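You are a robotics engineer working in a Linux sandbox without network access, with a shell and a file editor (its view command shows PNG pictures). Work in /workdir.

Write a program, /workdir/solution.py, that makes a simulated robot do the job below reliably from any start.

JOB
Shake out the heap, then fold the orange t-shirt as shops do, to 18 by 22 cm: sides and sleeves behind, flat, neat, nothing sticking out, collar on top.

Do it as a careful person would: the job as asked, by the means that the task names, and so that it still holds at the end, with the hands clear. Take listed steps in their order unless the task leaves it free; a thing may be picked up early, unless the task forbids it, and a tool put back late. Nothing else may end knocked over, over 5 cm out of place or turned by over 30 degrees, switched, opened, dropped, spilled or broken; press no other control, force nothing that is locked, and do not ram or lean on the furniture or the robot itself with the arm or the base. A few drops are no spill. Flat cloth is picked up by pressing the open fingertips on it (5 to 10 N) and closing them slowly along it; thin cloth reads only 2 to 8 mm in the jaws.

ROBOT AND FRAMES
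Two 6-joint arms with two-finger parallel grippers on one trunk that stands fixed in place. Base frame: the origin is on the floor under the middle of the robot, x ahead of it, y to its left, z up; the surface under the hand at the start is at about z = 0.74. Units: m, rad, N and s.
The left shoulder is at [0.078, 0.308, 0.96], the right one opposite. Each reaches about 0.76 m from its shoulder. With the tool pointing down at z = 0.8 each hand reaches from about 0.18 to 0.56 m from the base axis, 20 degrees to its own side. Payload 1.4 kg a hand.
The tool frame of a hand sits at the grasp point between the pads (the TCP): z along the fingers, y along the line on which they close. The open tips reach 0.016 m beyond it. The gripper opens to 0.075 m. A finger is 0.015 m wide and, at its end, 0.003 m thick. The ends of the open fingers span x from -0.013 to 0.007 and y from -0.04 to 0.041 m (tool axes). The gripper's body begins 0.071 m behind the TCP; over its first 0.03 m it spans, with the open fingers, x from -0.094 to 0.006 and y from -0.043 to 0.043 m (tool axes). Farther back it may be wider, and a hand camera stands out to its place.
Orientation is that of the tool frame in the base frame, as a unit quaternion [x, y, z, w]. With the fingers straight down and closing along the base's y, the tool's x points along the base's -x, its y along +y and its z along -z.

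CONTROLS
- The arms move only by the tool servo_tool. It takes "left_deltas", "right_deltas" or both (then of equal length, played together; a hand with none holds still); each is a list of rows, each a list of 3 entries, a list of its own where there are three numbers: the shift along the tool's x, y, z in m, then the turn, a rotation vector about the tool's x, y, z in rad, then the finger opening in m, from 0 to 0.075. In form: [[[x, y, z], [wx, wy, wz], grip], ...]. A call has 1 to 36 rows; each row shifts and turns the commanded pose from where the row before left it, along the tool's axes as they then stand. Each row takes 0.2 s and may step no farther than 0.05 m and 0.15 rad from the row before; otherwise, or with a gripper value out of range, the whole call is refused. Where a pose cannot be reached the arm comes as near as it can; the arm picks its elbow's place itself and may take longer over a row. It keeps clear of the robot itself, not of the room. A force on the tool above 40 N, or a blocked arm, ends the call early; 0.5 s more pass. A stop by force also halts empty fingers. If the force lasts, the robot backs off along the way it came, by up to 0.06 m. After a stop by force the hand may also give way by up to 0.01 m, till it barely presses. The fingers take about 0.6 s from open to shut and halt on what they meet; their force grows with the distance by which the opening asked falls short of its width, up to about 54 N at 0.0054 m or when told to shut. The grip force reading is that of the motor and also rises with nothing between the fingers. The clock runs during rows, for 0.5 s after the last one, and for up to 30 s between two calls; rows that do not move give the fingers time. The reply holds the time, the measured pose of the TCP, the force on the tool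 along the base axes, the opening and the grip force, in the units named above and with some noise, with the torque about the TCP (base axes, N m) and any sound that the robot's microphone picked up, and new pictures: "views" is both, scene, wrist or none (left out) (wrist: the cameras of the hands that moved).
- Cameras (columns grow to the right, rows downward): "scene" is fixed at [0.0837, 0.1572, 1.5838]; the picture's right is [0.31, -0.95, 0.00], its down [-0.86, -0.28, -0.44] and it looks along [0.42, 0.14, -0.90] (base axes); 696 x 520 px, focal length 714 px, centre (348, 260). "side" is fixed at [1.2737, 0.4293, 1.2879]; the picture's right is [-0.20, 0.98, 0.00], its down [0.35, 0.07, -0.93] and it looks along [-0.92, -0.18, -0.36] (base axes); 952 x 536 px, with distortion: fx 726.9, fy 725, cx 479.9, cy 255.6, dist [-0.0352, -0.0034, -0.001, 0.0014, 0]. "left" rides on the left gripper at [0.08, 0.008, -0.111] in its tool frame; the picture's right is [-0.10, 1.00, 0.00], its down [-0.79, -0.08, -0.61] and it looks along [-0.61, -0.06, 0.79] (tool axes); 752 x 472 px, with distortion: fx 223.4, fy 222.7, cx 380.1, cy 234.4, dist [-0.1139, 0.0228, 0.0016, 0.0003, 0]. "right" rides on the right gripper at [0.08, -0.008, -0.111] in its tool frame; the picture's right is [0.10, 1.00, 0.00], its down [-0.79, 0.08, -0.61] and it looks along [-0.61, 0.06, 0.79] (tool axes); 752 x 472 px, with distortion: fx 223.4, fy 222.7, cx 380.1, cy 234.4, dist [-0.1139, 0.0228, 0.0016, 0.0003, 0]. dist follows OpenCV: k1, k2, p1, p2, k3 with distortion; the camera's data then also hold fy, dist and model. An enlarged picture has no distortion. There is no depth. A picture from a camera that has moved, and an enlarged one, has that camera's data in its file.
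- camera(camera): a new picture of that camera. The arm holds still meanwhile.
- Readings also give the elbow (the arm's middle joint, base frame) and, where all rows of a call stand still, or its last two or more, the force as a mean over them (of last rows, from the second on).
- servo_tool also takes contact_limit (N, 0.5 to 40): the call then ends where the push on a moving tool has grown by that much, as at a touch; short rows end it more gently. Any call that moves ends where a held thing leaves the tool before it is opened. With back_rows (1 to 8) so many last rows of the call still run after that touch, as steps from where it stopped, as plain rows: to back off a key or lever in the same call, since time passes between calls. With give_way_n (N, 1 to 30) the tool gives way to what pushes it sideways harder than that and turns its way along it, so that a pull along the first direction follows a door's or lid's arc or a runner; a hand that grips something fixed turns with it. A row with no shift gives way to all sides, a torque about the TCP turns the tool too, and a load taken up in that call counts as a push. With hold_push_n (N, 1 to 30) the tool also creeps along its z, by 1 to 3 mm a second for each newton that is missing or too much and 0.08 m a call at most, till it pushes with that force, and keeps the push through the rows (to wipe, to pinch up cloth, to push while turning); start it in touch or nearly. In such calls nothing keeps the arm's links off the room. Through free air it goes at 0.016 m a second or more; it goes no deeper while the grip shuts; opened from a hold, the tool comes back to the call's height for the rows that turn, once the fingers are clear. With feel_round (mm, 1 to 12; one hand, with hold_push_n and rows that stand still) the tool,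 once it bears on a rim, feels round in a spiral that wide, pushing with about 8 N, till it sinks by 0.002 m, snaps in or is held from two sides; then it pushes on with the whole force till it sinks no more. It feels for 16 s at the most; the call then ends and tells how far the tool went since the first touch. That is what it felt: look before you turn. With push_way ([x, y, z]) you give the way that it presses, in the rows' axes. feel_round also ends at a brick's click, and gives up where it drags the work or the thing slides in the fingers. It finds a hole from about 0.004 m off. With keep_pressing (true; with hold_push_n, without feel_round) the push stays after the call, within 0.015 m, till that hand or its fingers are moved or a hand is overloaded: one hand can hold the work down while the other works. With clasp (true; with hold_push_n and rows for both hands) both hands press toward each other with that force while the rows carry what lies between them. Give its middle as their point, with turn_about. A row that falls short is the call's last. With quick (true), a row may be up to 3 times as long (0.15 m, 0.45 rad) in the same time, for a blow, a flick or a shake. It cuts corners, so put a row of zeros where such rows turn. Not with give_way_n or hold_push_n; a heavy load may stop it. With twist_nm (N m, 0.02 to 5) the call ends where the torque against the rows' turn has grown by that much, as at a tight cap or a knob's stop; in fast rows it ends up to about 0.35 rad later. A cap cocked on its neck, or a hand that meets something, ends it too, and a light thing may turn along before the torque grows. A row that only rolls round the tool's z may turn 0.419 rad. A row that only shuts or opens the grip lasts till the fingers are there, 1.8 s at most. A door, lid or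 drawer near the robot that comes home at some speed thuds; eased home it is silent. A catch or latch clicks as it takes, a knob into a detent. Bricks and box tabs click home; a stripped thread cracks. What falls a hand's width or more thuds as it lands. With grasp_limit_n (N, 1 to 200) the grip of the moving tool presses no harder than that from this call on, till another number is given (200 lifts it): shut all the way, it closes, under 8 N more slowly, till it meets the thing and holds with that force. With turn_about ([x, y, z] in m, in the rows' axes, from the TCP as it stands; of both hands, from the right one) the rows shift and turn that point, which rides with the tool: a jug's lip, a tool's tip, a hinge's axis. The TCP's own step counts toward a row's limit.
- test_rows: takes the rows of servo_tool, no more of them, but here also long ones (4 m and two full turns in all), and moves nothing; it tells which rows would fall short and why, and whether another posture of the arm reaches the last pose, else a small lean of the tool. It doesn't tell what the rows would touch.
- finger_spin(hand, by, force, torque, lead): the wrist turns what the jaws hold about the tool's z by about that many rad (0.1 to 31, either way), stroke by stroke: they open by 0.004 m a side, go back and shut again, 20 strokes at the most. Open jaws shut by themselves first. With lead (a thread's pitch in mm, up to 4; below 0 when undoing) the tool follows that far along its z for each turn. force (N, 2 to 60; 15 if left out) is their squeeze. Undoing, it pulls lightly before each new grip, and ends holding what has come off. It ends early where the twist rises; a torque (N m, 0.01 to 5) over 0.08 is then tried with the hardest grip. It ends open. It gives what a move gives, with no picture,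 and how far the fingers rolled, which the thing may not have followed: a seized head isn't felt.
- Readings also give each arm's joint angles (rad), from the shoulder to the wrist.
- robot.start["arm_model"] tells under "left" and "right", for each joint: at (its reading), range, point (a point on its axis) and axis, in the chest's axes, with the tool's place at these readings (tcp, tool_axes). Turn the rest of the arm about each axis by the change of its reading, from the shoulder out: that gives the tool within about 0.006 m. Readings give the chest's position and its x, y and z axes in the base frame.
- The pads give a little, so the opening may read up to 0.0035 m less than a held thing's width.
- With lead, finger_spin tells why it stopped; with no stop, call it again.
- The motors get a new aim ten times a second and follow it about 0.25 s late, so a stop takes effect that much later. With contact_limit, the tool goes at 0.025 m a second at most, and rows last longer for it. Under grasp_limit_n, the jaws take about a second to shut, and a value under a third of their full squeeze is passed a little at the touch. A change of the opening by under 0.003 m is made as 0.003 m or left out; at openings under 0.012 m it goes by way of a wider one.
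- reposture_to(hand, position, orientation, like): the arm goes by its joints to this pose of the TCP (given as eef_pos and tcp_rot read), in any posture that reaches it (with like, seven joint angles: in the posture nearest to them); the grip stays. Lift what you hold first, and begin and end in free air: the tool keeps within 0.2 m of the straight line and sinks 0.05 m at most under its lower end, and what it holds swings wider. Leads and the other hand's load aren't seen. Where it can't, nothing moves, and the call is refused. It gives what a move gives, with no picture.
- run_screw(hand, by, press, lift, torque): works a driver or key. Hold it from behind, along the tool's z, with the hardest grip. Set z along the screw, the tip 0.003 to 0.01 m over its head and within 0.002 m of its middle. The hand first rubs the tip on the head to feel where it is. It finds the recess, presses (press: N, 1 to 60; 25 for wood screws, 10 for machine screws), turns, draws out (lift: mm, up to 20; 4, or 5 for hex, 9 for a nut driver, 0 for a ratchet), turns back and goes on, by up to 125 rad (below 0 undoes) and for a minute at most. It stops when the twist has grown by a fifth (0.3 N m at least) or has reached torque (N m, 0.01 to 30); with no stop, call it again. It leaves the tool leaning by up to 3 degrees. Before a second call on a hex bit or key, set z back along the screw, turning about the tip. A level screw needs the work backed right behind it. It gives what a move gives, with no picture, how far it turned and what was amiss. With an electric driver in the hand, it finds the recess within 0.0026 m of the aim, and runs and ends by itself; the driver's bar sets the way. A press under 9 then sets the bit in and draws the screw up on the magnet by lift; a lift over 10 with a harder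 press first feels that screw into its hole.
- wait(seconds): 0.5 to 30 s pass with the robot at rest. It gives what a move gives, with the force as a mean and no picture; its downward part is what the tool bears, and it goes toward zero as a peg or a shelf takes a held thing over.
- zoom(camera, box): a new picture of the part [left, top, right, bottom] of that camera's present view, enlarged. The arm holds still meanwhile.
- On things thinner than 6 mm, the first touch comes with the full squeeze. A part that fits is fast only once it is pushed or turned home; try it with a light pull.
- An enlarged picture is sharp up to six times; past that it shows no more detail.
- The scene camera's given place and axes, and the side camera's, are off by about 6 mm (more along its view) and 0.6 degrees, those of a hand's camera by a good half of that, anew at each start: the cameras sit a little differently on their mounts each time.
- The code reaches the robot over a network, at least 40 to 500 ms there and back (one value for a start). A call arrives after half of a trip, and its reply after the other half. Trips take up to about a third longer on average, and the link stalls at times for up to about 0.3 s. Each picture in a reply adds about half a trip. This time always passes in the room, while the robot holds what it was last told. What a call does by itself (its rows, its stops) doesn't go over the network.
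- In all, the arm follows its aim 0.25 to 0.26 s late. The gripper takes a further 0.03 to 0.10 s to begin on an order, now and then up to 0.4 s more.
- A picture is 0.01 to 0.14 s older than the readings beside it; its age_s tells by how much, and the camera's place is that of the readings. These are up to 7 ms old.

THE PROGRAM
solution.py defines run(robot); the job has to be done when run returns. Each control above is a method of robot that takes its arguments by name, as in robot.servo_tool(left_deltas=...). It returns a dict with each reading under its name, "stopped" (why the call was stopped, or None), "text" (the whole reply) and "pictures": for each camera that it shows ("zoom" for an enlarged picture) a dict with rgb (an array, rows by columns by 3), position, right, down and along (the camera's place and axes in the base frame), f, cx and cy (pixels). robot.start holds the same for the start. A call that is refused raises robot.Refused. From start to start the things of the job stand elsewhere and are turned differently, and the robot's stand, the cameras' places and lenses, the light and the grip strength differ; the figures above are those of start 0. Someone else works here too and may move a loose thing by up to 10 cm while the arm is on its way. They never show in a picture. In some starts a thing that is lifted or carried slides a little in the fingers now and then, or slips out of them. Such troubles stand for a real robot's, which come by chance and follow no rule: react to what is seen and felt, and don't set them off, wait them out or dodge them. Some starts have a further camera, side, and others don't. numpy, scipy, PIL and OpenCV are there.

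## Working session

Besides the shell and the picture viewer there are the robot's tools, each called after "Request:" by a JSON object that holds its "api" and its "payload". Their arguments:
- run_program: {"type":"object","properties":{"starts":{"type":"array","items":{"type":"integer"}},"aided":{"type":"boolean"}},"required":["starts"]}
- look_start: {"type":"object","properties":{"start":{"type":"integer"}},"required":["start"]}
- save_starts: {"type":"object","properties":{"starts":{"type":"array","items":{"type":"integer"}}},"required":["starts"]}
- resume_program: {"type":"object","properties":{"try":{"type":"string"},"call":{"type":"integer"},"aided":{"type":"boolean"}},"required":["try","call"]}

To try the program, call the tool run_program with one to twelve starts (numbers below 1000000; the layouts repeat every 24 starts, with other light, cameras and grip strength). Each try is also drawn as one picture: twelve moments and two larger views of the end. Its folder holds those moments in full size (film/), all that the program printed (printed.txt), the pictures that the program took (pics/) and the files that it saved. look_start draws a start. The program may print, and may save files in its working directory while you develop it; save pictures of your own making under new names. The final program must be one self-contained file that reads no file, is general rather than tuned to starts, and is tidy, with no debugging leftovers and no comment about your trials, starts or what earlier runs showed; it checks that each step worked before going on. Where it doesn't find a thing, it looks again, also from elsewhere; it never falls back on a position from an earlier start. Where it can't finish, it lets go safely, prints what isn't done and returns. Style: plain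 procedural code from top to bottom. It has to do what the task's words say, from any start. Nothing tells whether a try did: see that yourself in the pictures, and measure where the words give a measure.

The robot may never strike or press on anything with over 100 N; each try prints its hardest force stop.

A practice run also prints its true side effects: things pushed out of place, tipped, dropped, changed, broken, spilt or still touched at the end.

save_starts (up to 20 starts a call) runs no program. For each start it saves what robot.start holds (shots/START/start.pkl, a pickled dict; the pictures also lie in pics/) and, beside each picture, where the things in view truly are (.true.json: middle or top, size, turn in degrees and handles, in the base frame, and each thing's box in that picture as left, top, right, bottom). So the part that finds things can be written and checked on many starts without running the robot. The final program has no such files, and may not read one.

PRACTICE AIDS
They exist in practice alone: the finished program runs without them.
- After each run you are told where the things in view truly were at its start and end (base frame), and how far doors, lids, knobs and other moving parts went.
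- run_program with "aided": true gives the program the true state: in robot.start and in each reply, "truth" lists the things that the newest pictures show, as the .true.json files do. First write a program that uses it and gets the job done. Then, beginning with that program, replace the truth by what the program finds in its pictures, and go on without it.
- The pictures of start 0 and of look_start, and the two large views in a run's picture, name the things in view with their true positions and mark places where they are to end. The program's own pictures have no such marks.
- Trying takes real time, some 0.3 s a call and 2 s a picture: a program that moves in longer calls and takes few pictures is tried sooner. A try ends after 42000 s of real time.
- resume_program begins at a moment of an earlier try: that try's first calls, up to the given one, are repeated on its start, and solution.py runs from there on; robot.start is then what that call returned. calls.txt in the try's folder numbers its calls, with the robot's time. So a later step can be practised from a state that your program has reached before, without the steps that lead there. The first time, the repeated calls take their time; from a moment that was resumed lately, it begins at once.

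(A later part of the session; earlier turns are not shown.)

```bash
cd /workdir/dev; cat hands.py
```

```text
# ---------------------------------------------------------------- handling cloth

HULL = np.array([[x, y, z] for x in (-0.094, -0.045, 0.006) for y in (-0.055, 0, 0.055) for z in (-0.075, -0.12)] +
                [[0.1, y, z] for y in (-0.025, 0.025) for z in (-0.1, -0.13)] + [[0, -0.04, -0.2], [0, 0.04, -0.2]])
BEAM = np.array([0.172, 0.47, 0.89])
BRISK = {"quick": True, "step": 0.08}
SQUEEZE = {"grasp_limit_n": 45}


def wrapped(angle):
    return (angle + np.pi) % (2 * np.pi) - np.pi


def cells(points):
    """The grid's indices of these points."""
    indices = np.clip(np.round((points[..., :2] - GRID_ORIGIN) / CELL), 0, np.array(GRID_SHAPE) - 1).astype(int)
    return indices[..., 0], indices[..., 1]


def headed(hand, position, heading, opening=None, tilt=0.0):
    """An aim with the fingers down and as near to this heading as the wrist turns."""
    radial = angle_of(np.asarray(position[:2]) - ARM_BASE[hand])
    return to(position, facing(radial + np.clip(wrapped(heading - radial), -1.85, 1.85), tilt), opening)


def tilt_of(orientation):
    return np.arcsin(-orientation[2, 0])


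def ways_to_stand(hand, spot, closing, heading, tilt):
    """The best orientations in which the fingertips reach a spot on the table, clear of the robot's beam and of
    other things, closing as nearly as they can along a direction, near to a heading and a tilt; with their costs."""
    changes, sides, tilts = np.meshgrid(np.arange(-1.5, 1.51, 0.125), (-1, 1), np.arange(-0.52, 0.62, 0.08))
    headings = angle_of(closing) + sides * np.pi / 2 + changes
    costs = (3 * abs(changes) + abs(tilts - tilt) + 0.4 * abs(wrapped(headings - heading))).ravel()
    orientations = Rotation.from_euler("ZY", np.c_[headings.ravel(), np.pi - tilts.ravel()]).as_matrix()
    positions = at(spot, TABLE) - FINGERTIP * orientations[:, :, 2]
    hulls = positions[:, None] + HULL @ orientations.transpose(0, 2, 1)
    touching = (table["room"][cells(hulls)] < 0.03) & (hulls[..., 0] > 0.4) & (hulls[..., 2] < TABLE + 0.1)
    clear = ~np.any(touching | np.all(hulls < BEAM, 2), 1)
    ways = []
    for k in sorted(np.flatnonzero(clear), key=costs.__getitem__):
        wrist = wrist_angles(hand, positions[k], orientations[k])
        if abs(wrist[2]) < 1.9 and all(reach_margin(hand, positions[k] + UP * dz, *wrist) > 0 for dz in (-0.02, 0.03)):
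            ways.append((costs[k], orientations[k], hulls[k]))
            if len(ways) == 60:
                break
    return ways


def stances_for(wishes):
    """An orientation for each hand's wish (spot, closing, heading, tilt), such that the hands keep apart."""
    ways = [ways_to_stand(hand, *wishes[hand]) if hand in wishes else
            [(0, aim[hand][1], aim[hand][0] + HULL @ aim[hand][1].T)] for hand in HANDS]
    for left, right in sorted(product(*ways), key=lambda both: both[0][0] + both[1][0]):
        leaning_apart = min(tilt_of(left[1]), tilt_of(right[1])) > 0.5
        if cdist(left[2], right[2]).min() > (0.015 if leaning_apart else 0.05):
            return {hand: way[1] for hand, way in zip(HANDS, (left, right)) if hand in wishes}
    raise Setback("the hands can't reach the cloth")


def tips_at(hand, spot, height, orientation, opening=None):
    """The aim that truly brings the fingertips this high over a spot."""
    position = at(spot, TABLE + height) - FINGERTIP * orientation[:, 2] - shift[hand]
    return to(position, turn(-wrist_axes(hand, position, orientation) @ droop[hand]) @ orientation, opening)


def above(hand, height):
    return to(aim[hand][0] + UP * height)


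def hover(robot, spots, stances, opening):
    """Brings the hands just over their spots and gives what each one's camera sees from there."""
    shift.update({hand: np.zeros(3) for hand in spots})
    ways = [{hand: tips_at(hand, spots[hand], height, stances[hand], opening) for hand in spots}
            for height in (0.135, 0.085, 0.06, 0.055)]
    views = {view["camera"]: view for view in views_of(move(robot, *ways, views="wrist", **BRISK))}
    for hand in spots:
        shift[hand] = views[hand]["error"][3:] + (measured(hand)[0] - aim[hand][0]) * [0.5, 0.5, 0]
    return views


def press_and_close(robot, spots, stances):
    """Presses the open fingertips on their spots and closes them; an arm is softer the farther it reaches."""
    depths = {hand: 0.007 + 0.045 * np.sum((spots[hand] - ARM_BASE[hand]) ** 2) for hand in spots}
    ways = [{hand: tips_at(hand, spots[hand], height - share * depths[hand], stances[hand]) for hand in spots}
            for height, share in ((0.033, 0), (0.018, 0), (0.008, 0), (0.005, 0.5), (0.001, 1), (0, 1))]
    shut = {hand: to(opening=0.0) for hand in spots}
    try:
        move(robot, *ways, shut, lag=0.05, **SQUEEZE)
    except Setback:  # stopped by the force of the table: the fingers are down already
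        move(robot, shut, **SQUEEZE)


def farthest(mask, way, near=None, within=0.0):
    """The point of a mask that lies farthest in a direction, of those near a point if one is given."""
    points = GRID[mask]
    if near is not None:
        points = points[np.linalg.norm(points - near, axis=1) < within]
    if len(points) < 30:
        raise Setback("no cloth is where it was expected")
    return points[np.argpartition(points @ way, -5)[-5:]].mean(0)


def tip_of(mask, way):
    """The outline's farthest corner in a direction, and the way that it points."""
    points, tip = GRID[mask], None
    for _ in range(2):
        tip = farthest(mask, way, tip, 0.05)
        outward = unit(tip - points[np.linalg.norm(points - tip, axis=1) < 0.045].mean(0))
        way = unit(way + outward)
    return tip, unit(way + outward)


def corner_near(mask, point, outward):
    return farthest(mask, outward, point, 0.045)


def end_near(mask, point, outward):
    return farthest(mask, outward, point, 0.16)


def edge_near(mask, point, outward):
    """Where the line through a point leaves the outline."""
    ahead, aside = ((GRID[mask] - point) @ np.array([outward, outward[::-1] * (-1, 1)]).T).T
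    ahead = ahead[(abs(aside) < 0.005) & (abs(ahead) < 0.045)]
    if len(ahead) < 10:
        raise Setback("no cloth is where it was expected")
    return point + outward * np.sort(ahead)[-3]


def grip(point, outward, heading, find=corner_near, inward=None, aside=0.0, tilt=0.0):
    """Where to pinch: beside a point of the outline that is looked for again from near, closing along inward."""
    return {"point": point, "outward": outward, "heading": heading, "find": find, "aside": aside, "tilt": tilt,
            "inward": -outward if inward is None else inward}


def holds_cloth(hand):
    return aim[hand][2] == 0 and reading[hand + "_width"] > 0.0006


def check_hold(hands):
    for hand in hands:
        if not holds_cloth(hand):
            raise Setback("the %s hand holds no cloth" % hand)


def plan_pinch(grips, inset):
    """The spots this far inside the cloth's edge, and the hands' stances over them."""
    spots = {hand: g["point"] + g["aside"] + g["inward"] * inset for hand, g in grips.items()}
    return spots, stances_for({hand: (spots[hand], g["inward"], g["heading"], g["tilt"]) for hand, g in grips.items()})


def pinch(robot, grips, bite=0.028, overhang=0.009):
    """Pinches up all layers of the cloth's edge, the outer finger overhanging it; gives the points under the inner
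    fingers, with the hands' orientations."""
    held = {}
    for _ in range(4):
        gap, moved = bite + overhang, 0
        views = hover(robot, *plan_pinch(grips, bite - gap / 2), gap)
        for hand, g in grips.items():
            found = g["find"](shirt_mask([views[hand]]), g["point"], g["outward"])
            note('  pinch', hand, g['point'], 'moved', (found - g['point']) * 1000, 'agreed', views[hand]['agreed'], 'shift', shift[hand] * 1000)
            g["point"], moved = found, max(moved, np.linalg.norm(found - g["point"]))
        snap(list(views.values()), None, [g['point'] for g in grips.values()], '.pinch')
        if moved > 0.035:
            continue
        spots, stances = plan_pinch(grips, bite - gap / 2)
        for hand, g in grips.items():
            closing = stances[hand][:2, 1]
            held[hand] = spots[hand] + np.sign(closing @ g["inward"]) * closing * gap / 2, stances[hand]
        press_and_close(robot, spots, stances)
        for h in grips: note('  closed', h, 'bite', bite, overhang, 'head', round(np.degrees(wrapped(angle_of(stances[h][:2, 1]) - np.pi / 2))), 'tilt', round(np.arccos(-stances[h][2, 2]), 2), 'off', round(np.degrees(np.arccos(min(1, abs(stances[h][:2, 1] @ grips[h]['inward']))))), 'lag', (measured(h)[0] - aim[h][0]) * 1000, reading[h + '_ft_force'][2], 'w', reading[h + '_width'], reading[h + '_finger_force'])  #dev
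        grips = {hand: g for hand, g in grips.items() if not holds_cloth(hand)}
        if not grips:
            return held
        move(robot, {hand: above(hand, 0.06) for hand in grips})
        bite, overhang = bite + 0.008, overhang - 0.003
    raise Setback("the fingers catch no cloth")


def shake(robot, hands):
    """Flaps the hanging cloth to and fro."""
    rest = {hand: aim[hand][0] for hand in hands}
    note('  shake', DEV['stage'], told())
    for kind in P['shake']:  #dev
        swings = {'f': (1, -1, 1, -1, 1, -1, 0), 's': (1, 1, -1, -1, 1, 1, -1, -1, 0)}[kind]
        move(robot, *({hand: to(rest[hand] + (0.07 * swing, 0, 0)) for hand in hands} for swing in swings), step=0.145, quick=True)
        note('  shook', kind, told())
    move(robot, *[{hand: to() for hand in hands}] * 2)
    note('  settled', told())
    check_hold(hands)


def drawn_back(hand, height):
    """The hand's aim, drawn back along its fingers till it is at least this high."""
    position, orientation, _ = aim[hand]
    return to(position - orientation[:, 2] * max(height - position[2], 0) / max(-orientation[2, 2], 0.7))


def let_go(robot, hands):
    move(robot, {hand: to(opening=0.04) for hand in hands},
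         {hand: drawn_back(hand, aim[hand][0][2] + 0.06) for hand in hands}, lag=0.06)


def brush_off(robot, ways):
    """Lets go close over the table, and strokes the pinched edges flat in these directions."""
    move(robot, {hand: to(opening=0.016) for hand in ways},
         {hand: to(aim[hand][0] + at(0.02 * way, 0.004), None, 0.04) for hand, way in ways.items()},
         {hand: to(aim[hand][0] + at(0.03 * way, 0.05)) for hand, way in ways.items()}, lag=0.06)


def span():
    return np.linalg.norm(measured("left")[0] - measured("right")[0])


def stretch(robot):
    """Draws the hands apart till the cloth between them is just taut, and gives their distance."""
    while True:
        check_hold(HANDS)
        apart = aim["left"][0] - aim["right"][0]
        note('  stretch', np.linalg.norm(apart), span())
        if np.linalg.norm(apart) - span() > 0.0105 or span() > 0.53:
            return span()
        step = 0.016 * unit(apart)
        move(robot, {"left": to(aim["left"][0] + step), "right": to(aim["right"][0] - step)})


def carry_over(robot, held, targets, landing=0.012, arch=0.3):
    """Carries pinched edges over in an arc, and brushes them flat in letting go."""
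    arrivals = stances_for({hand: (targets[hand], axes[:2, 1], angle_of(axes[:2, 1]) - np.pi / 2, tilt_of(axes))
                            for hand, (_, axes) in held.items()})
    ways = []
    for angle in np.linspace(0.7, np.pi, 6):
        ways.append({})
        for hand, (start, orientation) in held.items():
            spot = start + (targets[hand] - start) * (1 - np.cos(angle)) / 2
            rise = (0.012 + arch * np.linalg.norm(targets[hand] - start)) * np.sin(angle)
            ways[-1][hand] = tips_at(hand, spot, landing * (0.5 + angle / 2 / np.pi) + rise,
                                     orientation if angle < 1.5 else arrivals[hand])
    snap(views_of(move(robot, *ways, step=0.035, views="both")), None, list(targets.values()), '.over')  #dev= move(robot, *ways, step=0.035)
    note('  over', [(h, measured(h)[0], (measured(h)[0] - aim[h][0]) * 1000, reading[h + '_width']) for h in held])
    check_hold(held)
    brush_off(robot, {hand: unit(targets[hand] - held[hand][0]) for hand in held})
```

```bash
cd /workdir/dev; sed -n 1,420p job.py
```

```text
# ---------------------------------------------------------------- finding the shirt
# A frame is the middle of the hem and the shirt's axes: u across it, away from the robot, and v toward the collar.

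HEM_CORNER, NECK_POINT, SLEEVE_TIP = np.array([0.157, 0]), np.array([0.053, 0.443]), np.array([0.245, 0.335])
FAR_SIDE = np.array([(0, 0), HEM_CORNER, (0.157, 0.262), (0.195, 0.255), SLEEVE_TIP, NECK_POINT, (0.01, 0.428)])
HEM_OUT, SHOULDER_OUT = np.array([0.71, -0.71]), np.array([0.49, 0.87])
NEAR = np.array([-1, 1])

OVERVIEW = {"left": headed("left", (0.3, 0.44, 1.15), 0.25, 0.0),
            "right": headed("right", (0.33, -0.08, 1.08), 2.0, 0.0)}
END_VIEW = {"left": headed("left", (0.32, 0.56, 1.04), -0.9, 0.0),
            "right": headed("right", (0.33, -0.03, 0.98), 1.57, 0.0)}
SIDE_VIEW = {"left": headed("left", (0.33, 0.45, 1.0), -1.0, 0.0),
             "right": headed("right", (0.3, -0.12, 0.98), 0.7, 0.0)}
MIDDLE_VIEW = {"left": headed("left", (0.33, 0.26, 0.98), -1.57, 0.0),
               "right": headed("right", (0.33, -0.15, 0.98), 1.57, 0.0)}
PARKED = {"left": headed("left", (0.28, 0.53, 1.0), -1.2), "right": headed("right", (0.28, -0.27, 1.0), 1.5)}


def frame_at(origin, angle):
    return np.array(origin, float), np.array([direction(angle - np.pi / 2), direction(angle)])


def placed(frame, points):
    return frame[0] + np.asarray(points) @ frame[1]


def local(frame, points):
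    return (points - frame[0]) @ frame[1].T


def survey(robot):
    """Charts the table from several places, and gives the shirt's outline."""
    take_readings(robot.start)
    for hand in HANDS:
        aim[hand], droop[hand], shift[hand] = measured(hand) + (0.075,), np.zeros(3), np.zeros(3)
    views = [new_view(hand, robot.start["pictures"][hand]) for hand in HANDS]
    for poses, cameras in ((SIDE_VIEW, "wrist"), (OVERVIEW, "both")):
        views += [new_view(*shot) for shot in move(robot, poses, views=cameras).items()]
    chart_table(views)
    mask = shirt_mask(views)
    chart_room(views, mask)
    snap(views, mask); note('survey', [int(v['agreed']) for v in views], cast); pickle.dump(table, open('table.pkl', 'wb'))
    return mask


def look(robot, *stands):
    """Brings hands to one stand after another from which they see well; gives the shirt's outline and the views."""
    ways, views = [{hand: drawn_back(hand, 0.88) for hand in stands[0]}], []
    if span() < 0.22:  # the hands stand side by side, and have to pass each other before they turn
        ways.append({"left": to(ways[0]["left"][0] + (0.01, 0.15, 0.02))})
    for poses in stands:
        views += views_of(move(robot, *ways, poses, poses, views="both" if poses is stands[-1] else "wrist", **BRISK))
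        ways = []
    mask = shirt_mask(views)
    if stands[-1] is OVERVIEW:
        chart_room(views, mask)
    snap(views, mask, truth(), '.look'); note(DEV['stage'], 'look', [int(v.get('agreed', 0)) for v in views], 'area', mask.sum() * CELL ** 2, told())
    return mask, views


def is_shirt(mask):
    return mask.sum() * CELL ** 2 > 0.015


def find_shirt(robot):
    """The shirt's outline and the views of it, looked for from one place after another."""
    for stands in ((END_VIEW, OVERVIEW), (MIDDLE_VIEW,), (SIDE_VIEW,)):
        mask, views = look(robot, *stands)
        if is_shirt(mask):
            return mask, views
    raise Setback("the shirt is not to be seen on the table")


def ends_of(mask):
    """The outline's two corners that lie farthest apart, the left one first, each with the way that it points."""
    hull = GRID[tuple(cv2.convexHull(np.argwhere(mask))[:, 0].T)]
    left, right = sorted(hull[list(divmod(cdist(hull, hull).argmax(), len(hull)))], key=lambda end: -end[1])
    return tip_of(mask, unit(left - right)), tip_of(mask, unit(right - left))


def fit_far_side(mask):
    """The frame in which the far side of a flat shirt best fits the outline, and how far off it is on average."""
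    rim = np.concatenate([np.linspace(a, b, int(np.linalg.norm(b - a) / 0.015), endpoint=False)
                          for a, b in zip(FAR_SIDE, FAR_SIDE[1:])])
    off = CELL * (distance_transform_edt(mask) + distance_transform_edt(~mask) - 0.5)
    shifts = 0.004 * (np.indices((41, 41)).reshape(2, -1).T - 20)
    fits = []
    for angle in np.arange(1.1, 2.1, 0.03):
        axes = frame_at((0, 0), angle)[1]
        origins = GRID[mask].mean(0) - np.array([0.03, 0.22]) @ axes + shifts
        misfits = np.minimum(off[cells(origins[:, None] + rim @ axes)], 0.03).mean(1)
        fits.append((frame_at(origins[misfits.argmin()], angle), misfits.min()))
    return min(fits, key=lambda fit: fit[1])


def corner_of(mask, frame, expected, outward, within=0.07):
    return farthest(mask, outward @ frame[1], placed(frame, expected), within)


def edge_at(mask, frame, side, level):
    """The u of the outline's near (side -1) or far (side 1) edge at this v."""
    points = local(frame, GRID[mask])
    across = points[abs(points[:, 1] - level) < 0.015, 0]
    if len(across) < 30:
        raise Setback("the shirt doesn't lie as it should")
    return side * np.percentile(side * across, 99)


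def end_at(mask, frame, side, across):
    """The v of the outline's hem (side -1) or top (side 1) at this u."""
    return edge_at(mask, (frame[0], frame[1][::-1]), side, across)


def shows_print(views, mask):
    """Whether the yellow or the blue of the print on the shirt's chest is to be seen."""
    inside = shaped(shaped(mask, cv2.MORPH_CLOSE, 0.04), cv2.MORPH_ERODE, 0.016)
    counts = []
    for view in views:
        tints, light = tints_of(cv2.GaussianBlur(from_above(view, 0.01), (0, 0), 0.7))
        magenta, warmth = cv2.split(tints - view["table_tint"])
        lit = inside & (light > 3.6)
        yellow = shaped(lit & (warmth > 0.45) & (magenta < 0.15), cv2.MORPH_OPEN, 0.002)
        blue = shaped(lit & (warmth < 0.0) & (magenta > 0.4), cv2.MORPH_OPEN, 0.002)
        counts.append(yellow.sum() + blue.sum())
    note('  print', counts)
    return max(counts) > 30


# ---------------------------------------------------------------- shaking out

MIDDLE = 0.13  # the y about which both hands reach equally well
CREASE = 0.08  # the u at which the cloth is creased; a fold bulges out beyond it
HALF_WIDTH = 0.09


def take_heap(robot, mask):
    """Takes the heap by its two ends. The left hand first draws the right one to where the other hand reaches it."""
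    stage('draw')
    left, right = ends_of(mask)
    if np.linalg.norm(right[0] - ARM_BASE["right"]) > 0.54:
        wish = {"left": grip(*right, -1.0, end_near)}
        start = pinch(robot, wish)["left"][0]
        left_end = left[0] + wish["left"]["point"] - right[0]
        goal = left_end + 0.37 * unit(np.array([0.37, -0.1]) - left_end)
        move(robot, {"left": above("left", 0.04), "right": PARKED["right"]},
             {"left": headed("left", at((start + goal) / 2, 0.8), -1.0)},
             {"left": headed("left", at(goal, 0.775), -1.2)}, step=0.04)
        check_hold(["left"])
        brush_off(robot, {"left": unit(goal - left_end)})
        stage('ends')
        left, right = ends_of(look(robot, OVERVIEW)[0])
    pinch(robot, {"left": grip(*left, -0.9, end_near), "right": grip(*right, 0.9, end_near)})


def take_trailing_end(robot, holder):
    """One hand shakes the shirt and trails it over the table; the other takes the trailing end."""
    stage('tail1')
    side, other = (1, "right") if holder == "left" else (-1, "left")
    move(robot, {holder: to(at(aim[holder][0], max(aim[holder][0][2], 0.92))), other: PARKED[other]},
         {holder: headed(holder, (0.33, MIDDLE, 1.34), -side)})
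    shake(robot, [holder])
    stage('tail2')
    move(robot, {holder: to((0.33, MIDDLE - 0.08 * side, 1.29))},
         {holder: headed(holder, (0.33, MIDDLE + 0.35 * side, 0.86), -side)})
    check_hold([holder])
    mask, _ = look(robot, {other: END_VIEW[other]})
    end = farthest(mask, np.array([0, -side]))
    pinch(robot, {other: grip(*tip_of(mask, unit(end - aim[holder][0][:2])), side)})


def pair(x, z, width):
    """Aims for both hands, side by side and facing each other."""
    return {"left": headed("left", (x, MIDDLE + width / 2, z), -1.3, tilt=0.3),
            "right": headed("right", (x, MIDDLE - width / 2, z), 1.3, tilt=0.3)}


def shake_spread(robot, poses):
    """Lifts the shirt between both hands, draws it taut and shakes it; gives the hands' distance."""
    lifted = {hand: above(hand, 0.1) for hand in HANDS}
    lifted["left"][0][1] = max(aim["left"][0][1], aim["right"][0][1] + 0.2)
    move(robot, lifted, poses)
    width = stretch(robot)
    shake(robot, HANDS)
    return width


def shake_and_trail(robot, drop, reach):
    """Shakes the shirt, which hangs down this far, and lays its lower part on the table while the hands go forward.
    Gives the outline of that part and the hands' distance."""
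    width = shake_spread(robot, pair(0.33, TABLE + drop + 0.11, np.clip(span(), 0.21, 0.42)))
    ways = [pair(x, TABLE + drop + height, width) for x, height in ((0.26, 0.075), (0.27, -0.005), (reach, -0.205))]
    views = views_of(move(robot, *ways, views="both"))
    check_hold(HANDS)
    snap(views, shirt_mask(views), truth(), '.look'); note(DEV['stage'], held_names(), width, told())
    return shirt_mask(views) & (GRID[..., 0] < reach - 0.06), width


def is_hem(mask, left, right):
    """Whether the outline between two corners is straight, square and as wide as the hem."""
    width = np.linalg.norm(left - right)
    frame = frame_at((left + right) / 2, angle_of(left - right) - np.pi / 2)
    inner = placed(frame, list(product(np.linspace(-1, 1, 7) * (width / 2 - 0.025), (0.02, 0.06))))
    return 0.265 < width < 0.335 and mask[cells(inner)].all() and local(frame, GRID[mask])[:, 1].min() > -0.02


def hold_by_hem(robot):
    """Changes holds till the shirt hangs by its sleeves and its hem lies flat. Then takes it by the hem: the left
    hand at the corner, the right one at the crease."""
    moved = None
    for _ in range(6):
        stage('pair')
        mask, width = shake_and_trail(robot, SLEEVE_TIP[1], 0.46)
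        left, right = (farthest(mask, np.array([-1, side])) for side in (0.6, -0.6))
        if width > 0.35 and is_hem(mask, left, right):
            along = unit(left - right)
            outward, inset = along[::-1] * (-1, 1), HEM_CORNER[0] - P['uH']
            let_go(robot, HANDS)
            pinch(robot, {"left": grip(left - 0.02 * along, outward, -1.57, edge_near, tilt=0.3),
                          "right": grip(right + inset * along, outward, 1.57, edge_near, tilt=0.3)})
            return
        lies_left = (left + right)[1] / 2 + (right - left)[0] > MIDDLE
        moved = {"left": "right", "right": "left", None: "left" if lies_left else "right"}[moved]
        side = 1 if moved == "left" else -1
        note('  ->', moved)
        let_go(robot, [moved])
        pinch(robot, {moved: grip(*tip_of(mask, unit(np.array([-1, 0.35 * side]))), -0.9 * side)})
    raise Setback("the shirt doesn't come to hang by its sleeves")


def hold_lengthwise(robot):
    """Shakes the shirt by its hem, then takes the right side of the collar with the left hand."""
    stage('hem')
    mask, width = shake_and_trail(robot, NECK_POINT[1] - 0.015, 0.5)
    if not 0.18 < width < 0.3:
        raise Setback("the shirt doesn't hang by its hem")
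    shoulder = farthest(mask, np.array([-1, -0.3])) + (0.01, -0.018)
    move(robot, {"left": to(opening=0.04)}, {"left": above("left", 0.05)},
         {"left": headed("left", (0.32, 0.24, 0.98), -1.0)}, **BRISK)
    pinch(robot, {"left": grip(shoulder, -direction(0.5), -0.6, edge_near, inward=direction(0.95), tilt=0.1)})
    move(robot, {"left": to(aim["left"][0] + (0, 0.04, 0.12))})


def lay_place(x, reached):
    """The frame, with the hem's middle this far out, in which the open shirt has room, the left hand reaches its far
    sleeve and the right hand this point of it."""
    rim = [HEM_CORNER, (0.1, 0), (0.157, 0.06), (0.2, 0.13), (0.26, 0.2), SLEEVE_TIP, NECK_POINT, NEAR * NECK_POINT]

    def cost(frame):
        hem, sleeve = placed(frame, [reached, SLEEVE_TIP])
        faults = np.r_[0.035 - table["room"][cells(placed(frame, rim))],
                       3 * (np.linalg.norm(hem - ARM_BASE["right"]) - 0.58),
                       3 * (np.linalg.norm(sleeve - ARM_BASE["left"]) - 0.59)]
        return np.sum(np.maximum(faults, 0)) + 0.1 * abs(frame[0][1] - MIDDLE) + 0.1 * abs(frame[1][1, 0])

    frame = min((frame_at((x, y), angle) for y in np.arange(0.06, 0.3, 0.01) for angle in np.arange(1.48, 1.7, 0.03)),
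                key=cost)
    note('place', frame[0], np.degrees(angle_of(frame[1][1])), cost(frame))
    return frame


def lay(robot, frame, creases, width, heading):
    """Lays the hanging shirt down toward the robot, far sleeve first, and draws it smooth; the hands have it this far
    apart, each at its crease."""
    ways = []
    lines = np.linspace(SLEEVE_TIP[0] + 0.025, -creases["right"], 8)
    for line, ahead in [(line, 0.03) for line in lines] + [(lines[-1], 0)]:
        spots = {}
        for hand, edge, level in (("left", SLEEVE_TIP[0], 0.015 + width), ("right", HEM_CORNER[0], 0.015)):
            hanging = max(line + creases[hand], 0)
            spot = placed(frame, (min(hanging - creases[hand], edge) + ahead, level))
            spots[hand] = np.array([max(spot[0], 0.224), spot[1], TABLE + FINGERTIP + 0.008 + hanging])
        reach = spots["right"][:2] - ARM_BASE["right"]
        spots["right"][:2] = ARM_BASE["right"] + unit(reach) * min(np.linalg.norm(reach), 0.71)
        spots["left"] = spots["right"] + unit(spots["left"] - spots["right"]) * width
        ways.append({"left": headed("left", spots["left"], heading), "right": headed("right", spots["right"], 1.15)})
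    move(robot, ways[0], *ways, step=0.045)
    note('laid', width, [(h, measured(h)[0], reading[h + '_width']) for h in HANDS], told())
    check_hold(HANDS)
    if P['wipe']: brush_off(robot, {"left": frame[1][1], "right": -frame[1][1]})  #dev
    else: let_go(robot, HANDS)  #dev


def shake_and_lay(robot, frame, creases, width, heading, slope=0.0):
    """Shakes the shirt, held by a shoulder and the hem at least this far apart, and lays it down in a frame."""
    y = frame[0][1] + 0.005
    width = shake_spread(robot, {"left": headed("left", (0.4, y + width, 1.17 + slope), heading),
                                 "right": headed("right", (0.4, y, 1.17), 1.15)})
    note('spread', width)
    if not 0.33 < width < 0.47:
        raise Setback("the shirt doesn't hang by a shoulder and the hem")
    lay(robot, frame, creases, width + P['taut'], heading)


def spread_out(robot):
    """Shakes the shirt that both hands have by its sleeves, by its hem and by one side, and lays it open."""
    hold_by_hem(robot)
    hold_lengthwise(robot)
    stage('long')
    shake_and_lay(robot, lay_place(0.22 + P['uH'], (CREASE, 0)), {"left": 0.055, "right": P['uH']}, 0.34, -1.3, P['slope'])


# ---------------------------------------------------------------- folding

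LANE = 0.318  # the x of the line along which both hands reach the strip's sides


def turn_over(robot, mask, frame, last):
    """Lifts the shirt by the line of its far crease, shakes it and lays it down on its other face. The side beyond
    the crease comes to lie on top."""
    stage('turn')
    outward = SHOULDER_OUT @ frame[1]
    shoulder = edge_near(mask, placed(frame, (P['uL'], 0.415)), outward)
    hem = placed(frame, (P['uR'], end_at(mask, frame, -1, P['uR'])))
    held = pinch(robot, {"left": grip(shoulder, outward, -0.5, edge_near),
                         "right": grip(hem, -frame[1][1], 0.0, edge_near)})
    note('  T holds', [local(frame, held[h][0]) for h in HANDS], 'edge', edge_at(mask, frame, 1, 0.05))
    frame = lay_place(0.33, (-CREASE, 0)) if last else lay_place(0.31, (CREASE, 0))
    shake_and_lay(robot, frame, dict.fromkeys(HANDS, CREASE), span(), -0.4)


def frame_by_fold(mask, frame):
    """The frame in which the near fold and the hem lie where they should."""
    low, high = (placed(frame, (edge_at(mask, frame, -1, level), level)) for level in (0.07, 0.35))
    frame = frame_at(low, angle_of(high - low))
    return placed(frame, (HALF_WIDTH, end_at(mask, frame, -1, HALF_WIDTH))), frame[1]


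def lay_face_down(robot):
    """Turns the open shirt over till it lies flat on its face, its near side folded in; gives its outline and frame."""
    face_up = True
    for turns in range(6):
        stage('flat')
        mask, views = find_shirt(robot)
        frame, misfit = fit_far_side(mask)
        face_up = shows_print(views, mask) or not face_up
        note('fit', misfit, frame[0], round(np.degrees(angle_of(frame[1][1]))), 'face_up', face_up, 'true', true_face_up()); profile(mask, frame)
        if misfit > 0.0135:
            break
        askew = max(abs(edge_at(mask, frame, -1, level) + HALF_WIDTH) for level in (0.07, 0.35))
        if turns and not face_up and misfit < 0.008 and askew < 0.018 + 0.004 * turns:
            return mask, frame_by_fold(mask, frame)
        turn_over(robot, mask, frame, face_up)
    raise Setback("the shirt doesn't come to lie flat")


def fold_over(robot, frame, wish, along):
    """The left hand takes a point of the far side over the crease, and this much along it."""
    held = pinch(robot, {"left": wish})
    u, v = local(frame, held["left"][0])
    carry_over(robot, held, {"left": placed(frame, (2 * CREASE - u, v + along))})
    return look(robot, END_VIEW, OVERVIEW)[0]


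def fold_far_side(robot, mask, frame):
    """Takes the far side over, first by its sleeve and then by the hem's corner; gives the outline."""
    stage('far')
    across, along = frame[1]
    tip = corner_of(mask, frame, SLEEVE_TIP, np.array([1, 0.15]))
    mask = fold_over(robot, frame, grip(tip, unit(across + 0.15 * along), 1.0, inward=-across, aside=-0.004 * along), -0.005)
    profile(mask, frame); stage('tuck')
    edge = edge_at(mask, frame, 1, 0.03)
    if edge > HALF_WIDTH + 0.02:
        corner = placed(frame, (edge, end_at(mask, frame, -1, edge - 0.025) + 0.025))
        mask = fold_over(robot, frame, grip(corner, across, -1.57, edge_near, tilt=0.25), 0.0)
    return mask


def strip_frame(mask, frame):
    """The frame of the shirt with both sides folded in, and its length."""
    levels = local(frame, GRID[mask])[:, 1]
    low, high = (placed(frame, ((edge_at(mask, frame, -1, level) + edge_at(mask, frame, 1, level)) / 2, level))
                 for level in (levels.min() + 0.07, levels.max() - 0.08))
    frame = frame_at(low, angle_of(high - low))
    bottom, top = end_at(mask, frame, -1, 0), max(end_at(mask, frame, 1, across) for across in (-0.05, 0.05))
    profile(mask, (placed(frame, (0, bottom)), frame[1])); note('strip', placed(frame, (0, bottom)), round(np.degrees(angle_of(frame[1][1]))), top - bottom)
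    return (placed(frame, (0, bottom)), frame[1]), top - bottom


def side_grip(mask, frame, side, end, inset):
    """A grip of the strip's near (side -1) or far (side 1) edge, this far from its hem (end -1) or top (end 1).
    The hand leans away from the one on the other side."""
    level = end_at(mask, frame, end, side * 0.065) - end * inset
    point = placed(frame, (edge_at(mask, frame, side, level), level))
    return grip(point, side * frame[1][0], -1.3 * side, edge_near, tilt=0.55)


def pinch_both_sides(robot, mask, frame, end, inset):
    return pinch(robot, {"left": side_grip(mask, frame, 1, end, inset), "right": side_grip(mask, frame, -1, end, inset)})


def draw_by_hem(robot, mask, frame):
    """Draws the strip to the right; the left hand, reaching across, falls a little behind."""
    stage('drag')
    held = pinch_both_sides(robot, mask, frame, -1, 0.02)
    goal = frame_at((LANE, -0.14), 1.49)
    spots = {hand: local(frame, held[hand][0]) * (1.12, 1) for hand in HANDS}
    arrivals = stances_for({hand: (placed(goal, spots[hand]), goal[1][0], heading, 0.55)
                            for hand, heading in zip(HANDS, (-1.3, 1.3))})
    move(robot, {hand: tips_at(hand, placed(frame, spots[hand] - (0, 0.025)), 0.014, held[hand][1]) for hand in HANDS},
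         *({hand: tips_at(hand, placed(goal, spots[hand] - (0, on)), height, arrivals[hand]) for hand in HANDS}
           for on, height in ((-0.005, 0.016), (0, 0.01))), step=0.035)
    check_hold(HANDS)
    let_go(robot, HANDS)


def swing_top(robot, mask, frame, by):
    """Moves the strip's top this far away from the robot."""
    stage('nudge')
    spot, stance = pinch(robot, {"left": side_grip(mask, frame, 1, 1, 0.03)})["left"]
    move(robot, *({"left": tips_at("left", spot + (share * by, 0.008), 0.012, stance)} for share in (0, 1)), step=0.02)
    let_go(robot, ["left"])


def bring_into_reach(robot, mask, frame):
    """Moves the strip to where both hands reach its shoulders; gives its outline, frame and length."""
    for _ in range(5):
        frame, length = strip_frame(mask, frame)
```

```bash
cd /workdir/dev; sed -n 420,500p job.py; cat devlog.py; cat snaps.py; cat cl.py; ls /workdir /workdir/runs | head -150
```

```text
        frame, length = strip_frame(mask, frame)
        x, y = placed(frame, (0, length))
        if y > 0.32:
            draw_by_hem(robot, mask, frame)
        elif not -0.02 < x - LANE < 0.03:
            swing_top(robot, mask, frame, LANE - x)
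        else:
            return mask, frame, length
        mask, _ = look(robot, MIDDLE_VIEW)
    raise Setback("the shirt doesn't come within reach")


def fold_in_half(robot, mask, frame, length):
    """Takes both shoulders over to the hem, so that the chest and the collar come to lie on top."""
    stage('half')
    held = pinch_both_sides(robot, mask, frame, 1, P['aside'])
    targets = {hand: placed(frame, local(frame, held[hand][0]) * (1, -1) + (0.01 * side, length))
               for hand, side in (("left", 1), ("right", -1))}
    carry_over(robot, held, targets, P['landing'], P['arch'])


def fold(robot):
    """Folds the shirt that lies open."""
    mask, frame = lay_face_down(robot)
    mask = fold_far_side(robot, mask, frame)
    fold_in_half(robot, *bring_into_reach(robot, mask, frame))
    stage('end')
    mask, views = look(robot, MIDDLE_VIEW)
    size = np.array(cv2.minAreaRect(np.argwhere(mask).astype(np.float32))[1]) * CELL; note('END', size, mask.sum() * CELL ** 2 / size.prod(), shows_print(views, mask), told())


# ---------------------------------------------------------------- the whole job

def withdraw(robot, hands):
    """Lets go, and takes one hand after the other up and out of the way, as far as each will go."""
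    for hand in hands:
        try:
            let_go(robot, [hand])
            move(robot, {hand: drawn_back(hand, 0.92)}, {hand: PARKED[hand]})
        except Setback:
            note('WITHDRAW failed', hand)
            continue


def take_up_anew(robot, attempt):
    """Gets the shirt into both hands again after a setback, unless it lies open; tells whether it is in the hands."""
    carrying = [hand for hand in HANDS if holds_cloth(hand) and aim[hand][0][2] > 0.85]
    withdraw(robot, [hand for hand in HANDS if hand not in carrying])
    if not carrying:
        mask, _ = find_shirt(robot)
        if attempt % 2 and fit_far_side(mask)[1] < 0.008:
            return False
        pinch(robot, {"left": grip(*tip_of(mask, direction(np.pi / 2 + (0, 0, 0.7, -0.6)[attempt % 4])), -0.3)})
        carrying = ["left"]
    if len(carrying) == 1:
        take_trailing_end(robot, carrying[0])
    return True


def run(robot):
    robot = Logged(robot); n = startno()  #dev
    P.update(shake=('f', 's', 'sf')[n % 3], uH=(0.09, 0.105)[n % 2], slope=(0, 0.12)[n // 2 % 2], taut=(-0.004, 0.004)[(n + n // 2) % 2], wipe=(n // 2 + n // 4) % 2, uL=(0.095, 0.105)[n // 3 % 2], uR=(0.087, 0.095)[n // 6 % 2], aside=(0.015, 0.026)[n // 6 % 2], landing=(0.03, 0.05)[n // 3 % 2], arch=(0.25, 0.4)[n % 2]); note(P)  #dev
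    stage('survey')
    mask = survey(robot)
    for attempt in range(8):
        try:
            if attempt == 0 and is_shirt(mask):
                take_heap(robot, mask)
                spread_out(robot)
            elif take_up_anew(robot, attempt):
                spread_out(robot)
            fold(robot)
            return
        except Cap: return  #dev
        except Setback as setback:
            note('SETBACK', setback)
            stage('setback')
            if time.time() - DEV['t0'] > 2800: return  #dev
    withdraw(robot, HANDS)


# ---- development only
import os, pickle, time
np.set_printoptions(precision=3, suppress=True, linewidth=200)
DEV = {'n': 0, 'stage': '', 't0': time.time()}
def note(*a):
    a = [round(float(x), 4) if isinstance(x, (float, np.floating)) else x for x in a]
    with open('log.txt', 'a') as f: print(f"[{DEV['n']} t{reading.get('t',0)}]", *a, file=f)
def stage(name):
    DEV['stage'] = name
    if 'mock' in DEV: DEV['mock'].stage(name)
def startno():
    return int(os.getcwd().split('start')[-1].split('_')[0])
def tryno():
    return int(os.getcwd().split('/')[-1].split('_')[0])
class Cap(Exception): pass
class Logged:
    def __init__(s, robot):
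        s.robot = robot; s.start = robot.start; s.Refused = robot.Refused
        pickle.dump(robot.start, open('start.pkl', 'wb'))
    def __getattr__(s, name):
        def call(**kw):
            t = time.time(); r = getattr(s.robot, name)(**kw); DEV['n'] += 1
            lean = dict(r, pictures={c: {k: v for k, v in p.items() if k != 'rgb'} for c, p in r.get('pictures', {}).items()})
            if 'truth' in r:
                lean['truth'] = [x for x in r['truth'] if 'shirt' in x['name']]
                if lean['truth']: DEV['truth'] = lean['truth'][0]
            with open('calls.pkl', 'ab') as f: pickle.dump((DEV['n'], name, kw, lean, time.time() - t), f)
            if time.time() - DEV['t0'] > DEV.get('cap', 7000): note('CAP'); DEV['cap'] = 1e9; raise Cap
            if r.get('stopped'): note('STOPPED', r['stopped'])
            if 'out of reach' in r.get('text', ''): note('SHORT', r['text'][r['text'].index('out of reach') - 11:][:220].split('\n')[0])
            return r
        return call
def snap(views, mask=None, marks=(), tag=''):
    lean = [dict(v, rgb=cv2.imencode('.jpg', v['rgb'], [1, 95])[1]) for v in views]
    with open('views.pkl', 'ab') as f:
        pickle.dump(dict(n=DEV['n'], tag=DEV['stage'] + tag, views=lean, mask=None if mask is None else np.packbits(mask), marks=np.array(marks), truth=DEV.get('truth'),
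                         aim=dict(aim), hands={h: measured(h) for h in aim}, state=(dict(droop), dict(cast), dict(shift))), f)
def truth():
    t = DEV.get('truth'); return np.array(t['own_corners'] + [t['neck']]) if t else np.zeros((5, 3))
def told():
    t = DEV.get('truth'); return f"open {t['lies_open']} top {t['top_z']} {truth().ravel()}" if t else ''
def held_names():
    d = np.array([np.linalg.norm(truth() - measured(h)[0], axis=1) for h in HANDS]); return [(int(x.argmin()), round(float(x.min()), 3)) for x in d]
def profile(mask, frame):
    points = local(frame, GRID[mask]); ends = np.percentile(points[:, 1], [0.2, 99.8])
    rows = [np.percentile(points[abs(points[:, 1] - v) < 0.008, 0], [0.5, 99.5]) for v in np.linspace(ends[0] + 0.02, ends[1] - 0.05, 7)]
    note('  profile', ends, np.array(rows).T.ravel())
P = {}
def true_face_up():
    c = truth(); return float(np.sign(np.cross(c[1] - c[0], c[4] - c[0])[2]))
"""usage: snaps.py out cols scale runglob tagregex [box x0 x1 y0 y1]"""
import sys,glob,re,pickle,cv2,numpy as np,core
from cl import load
from vis import sheet
def records(run):
    R=load(run+'/views.pkl')
    for r in R: r['run']=run
    return R
def views(r): return [dict(v,rgb=cv2.imdecode(v['rgb'],1)) for v in r['views']]
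def mask(r): return None if r['mask'] is None else np.unpackbits(r['mask'])[:400*660].reshape(400,660)>0
def draw(r,box=(0.1,0.76,-0.3,0.78),res=0.002,m=None,marks=None,text=''):
    X,Y=np.meshgrid(np.arange(box[1],box[0],-res),np.arange(box[3],box[2],-res),indexing='ij'); P=np.dstack([X,Y,X*0+0.744]); num=0; den=1e-9
    for v in views(r):
        im=cv2.remap(v['rgb'],core.project(v,P).astype(np.float32),None,cv2.INTER_LINEAR)
        t,l=core.tints_of(cv2.GaussianBlur(im,(0,0),0.7)); t=t-v['table_tint']; good=((abs(t[...,0])<0.15)&(abs(t[...,1])<0.3)|(t[...,1]>0.55))&(l>3.3)
        h=v['position'][2]-0.74; px=(np.sum((P[...,:2]-v['position'][:2])**2,-1)+h*h)/h/v['f']
        w=(good+0.002*(im.sum(2)>0))*(0.002/px)**4*(0.5 if v['camera']=='scene' else 1); num=num+im*w[...,None]; den=den+w[...,None]
    im=np.ascontiguousarray((num/den).astype(np.uint8)); pix=lambda p:np.round(np.stack([box[3]-p[...,1],box[1]-p[...,0]],-1)/res).astype(np.int32)
    m=mask(r) if m is None else m
    if m is not None:
        for c in cv2.findContours(m.astype(np.uint8),cv2.RETR_LIST,cv2.CHAIN_APPROX_NONE)[0]: cv2.polylines(im,[pix(core.GRID[c[:,0,1],c[:,0,0]])],True,(255,255,255),1)
    for k,p in enumerate(r['marks'] if marks is None else marks): cv2.circle(im,tuple(map(int,pix(np.array(p[:2])))),3,[(0,0,255),(255,0,255),(0,255,255),(255,255,0),(0,0,0),(255,255,255)][k%6],-1)
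    o=f" o{r['truth']['lies_open']} z{r['truth']['top_z']}" if r['truth'] else ''
    cv2.putText(im,f"{r['run'].split('start')[1]} {r['n']} {r['tag']}{o} {text}",(3,16),0,0.55,(255,255,0),2); return im
if __name__=='__main__':
    box=tuple(map(float,sys.argv[6:10])) or (0.1,0.76,-0.3,0.78); ims=[]
    for run in sorted(glob.glob(sys.argv[4] if sys.argv[4][0]=='/' else '/workdir/runs/'+sys.argv[4])):
        ims+=[draw(r,box,0.002/float(sys.argv[3])) for r in records(run) if re.search(sys.argv[5],r['tag'])]
    sheet(ims,int(sys.argv[2]),sys.argv[1],1)
import sys,pickle,numpy as np
np.set_printoptions(precision=3,suppress=True,linewidth=200)
def load(f):
    out=[]
    with open(f,'rb') as h:
        while True:
            try: out.append(pickle.load(h))
            except EOFError: return out
if __name__=='__main__':
    C=load(f'/workdir/runs/{sys.argv[1]}/calls.pkl')
    for n,name,kw,r,dt in C:
        if int(sys.argv[2])<=n<=int(sys.argv[3]):
            print(n,name,{k:(len(v) if isinstance(v,list) else v) for k,v in kw.items()},'t',r.get('t'),'real',round(dt))
            if len(sys.argv)>4: print('   ',r['text'][:int(sys.argv[4])].replace('\n',' | '))
            for h in ('left','right'):
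                if h+'_deltas' in kw: print('    ',h,np.array(r[h+'_eef_pos']),r[h+'_width'],r[h+'_finger_force'],r[h+'_ft_force'])
/workdir:
dev
pics
runs
shots
solution.py
start0
view

/workdir/runs:
002_start1
004_start0
005_start0
005_start1
005_start2
006_start2
007_start1
007_start11
007_start16
007_start2
007_start20
007_start3
007_start6
007_start7
008_start24
008_start25
008_start26
008_start27
008_start28
008_start29
008_start30
008_start31
008_start32
008_start33
008_start34
008_start35
009_start0
010_start36
010_start37
010_start38
010_start39
010_start40
010_start41
010_start42
010_start43
010_start44
010_start45
010_start46
010_start47
011_start0
012_start48
012_start49
013_start50
013_start51
014_start52
014_start53
014_start54
014_start55
014_start56
014_start57
014_start58
014_start59
014_start60
014_start61
014_start62
014_start63
015_start64
015_start65
015_start66
015_start67
015_start68
015_start69
015_start70
015_start71
015_start72
015_start73
015_start74
015_start75
016_start76
016_start77
016_start78
016_start79
016_start80
016_start81
016_start82
016_start83
016_start84
016_start85
016_start86
016_start87
017_start88
017_start89
017_start90
017_start91
017_start92
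017_start93
017_start94
017_start95
017_start96
017_start97
017_start98
017_start99
```

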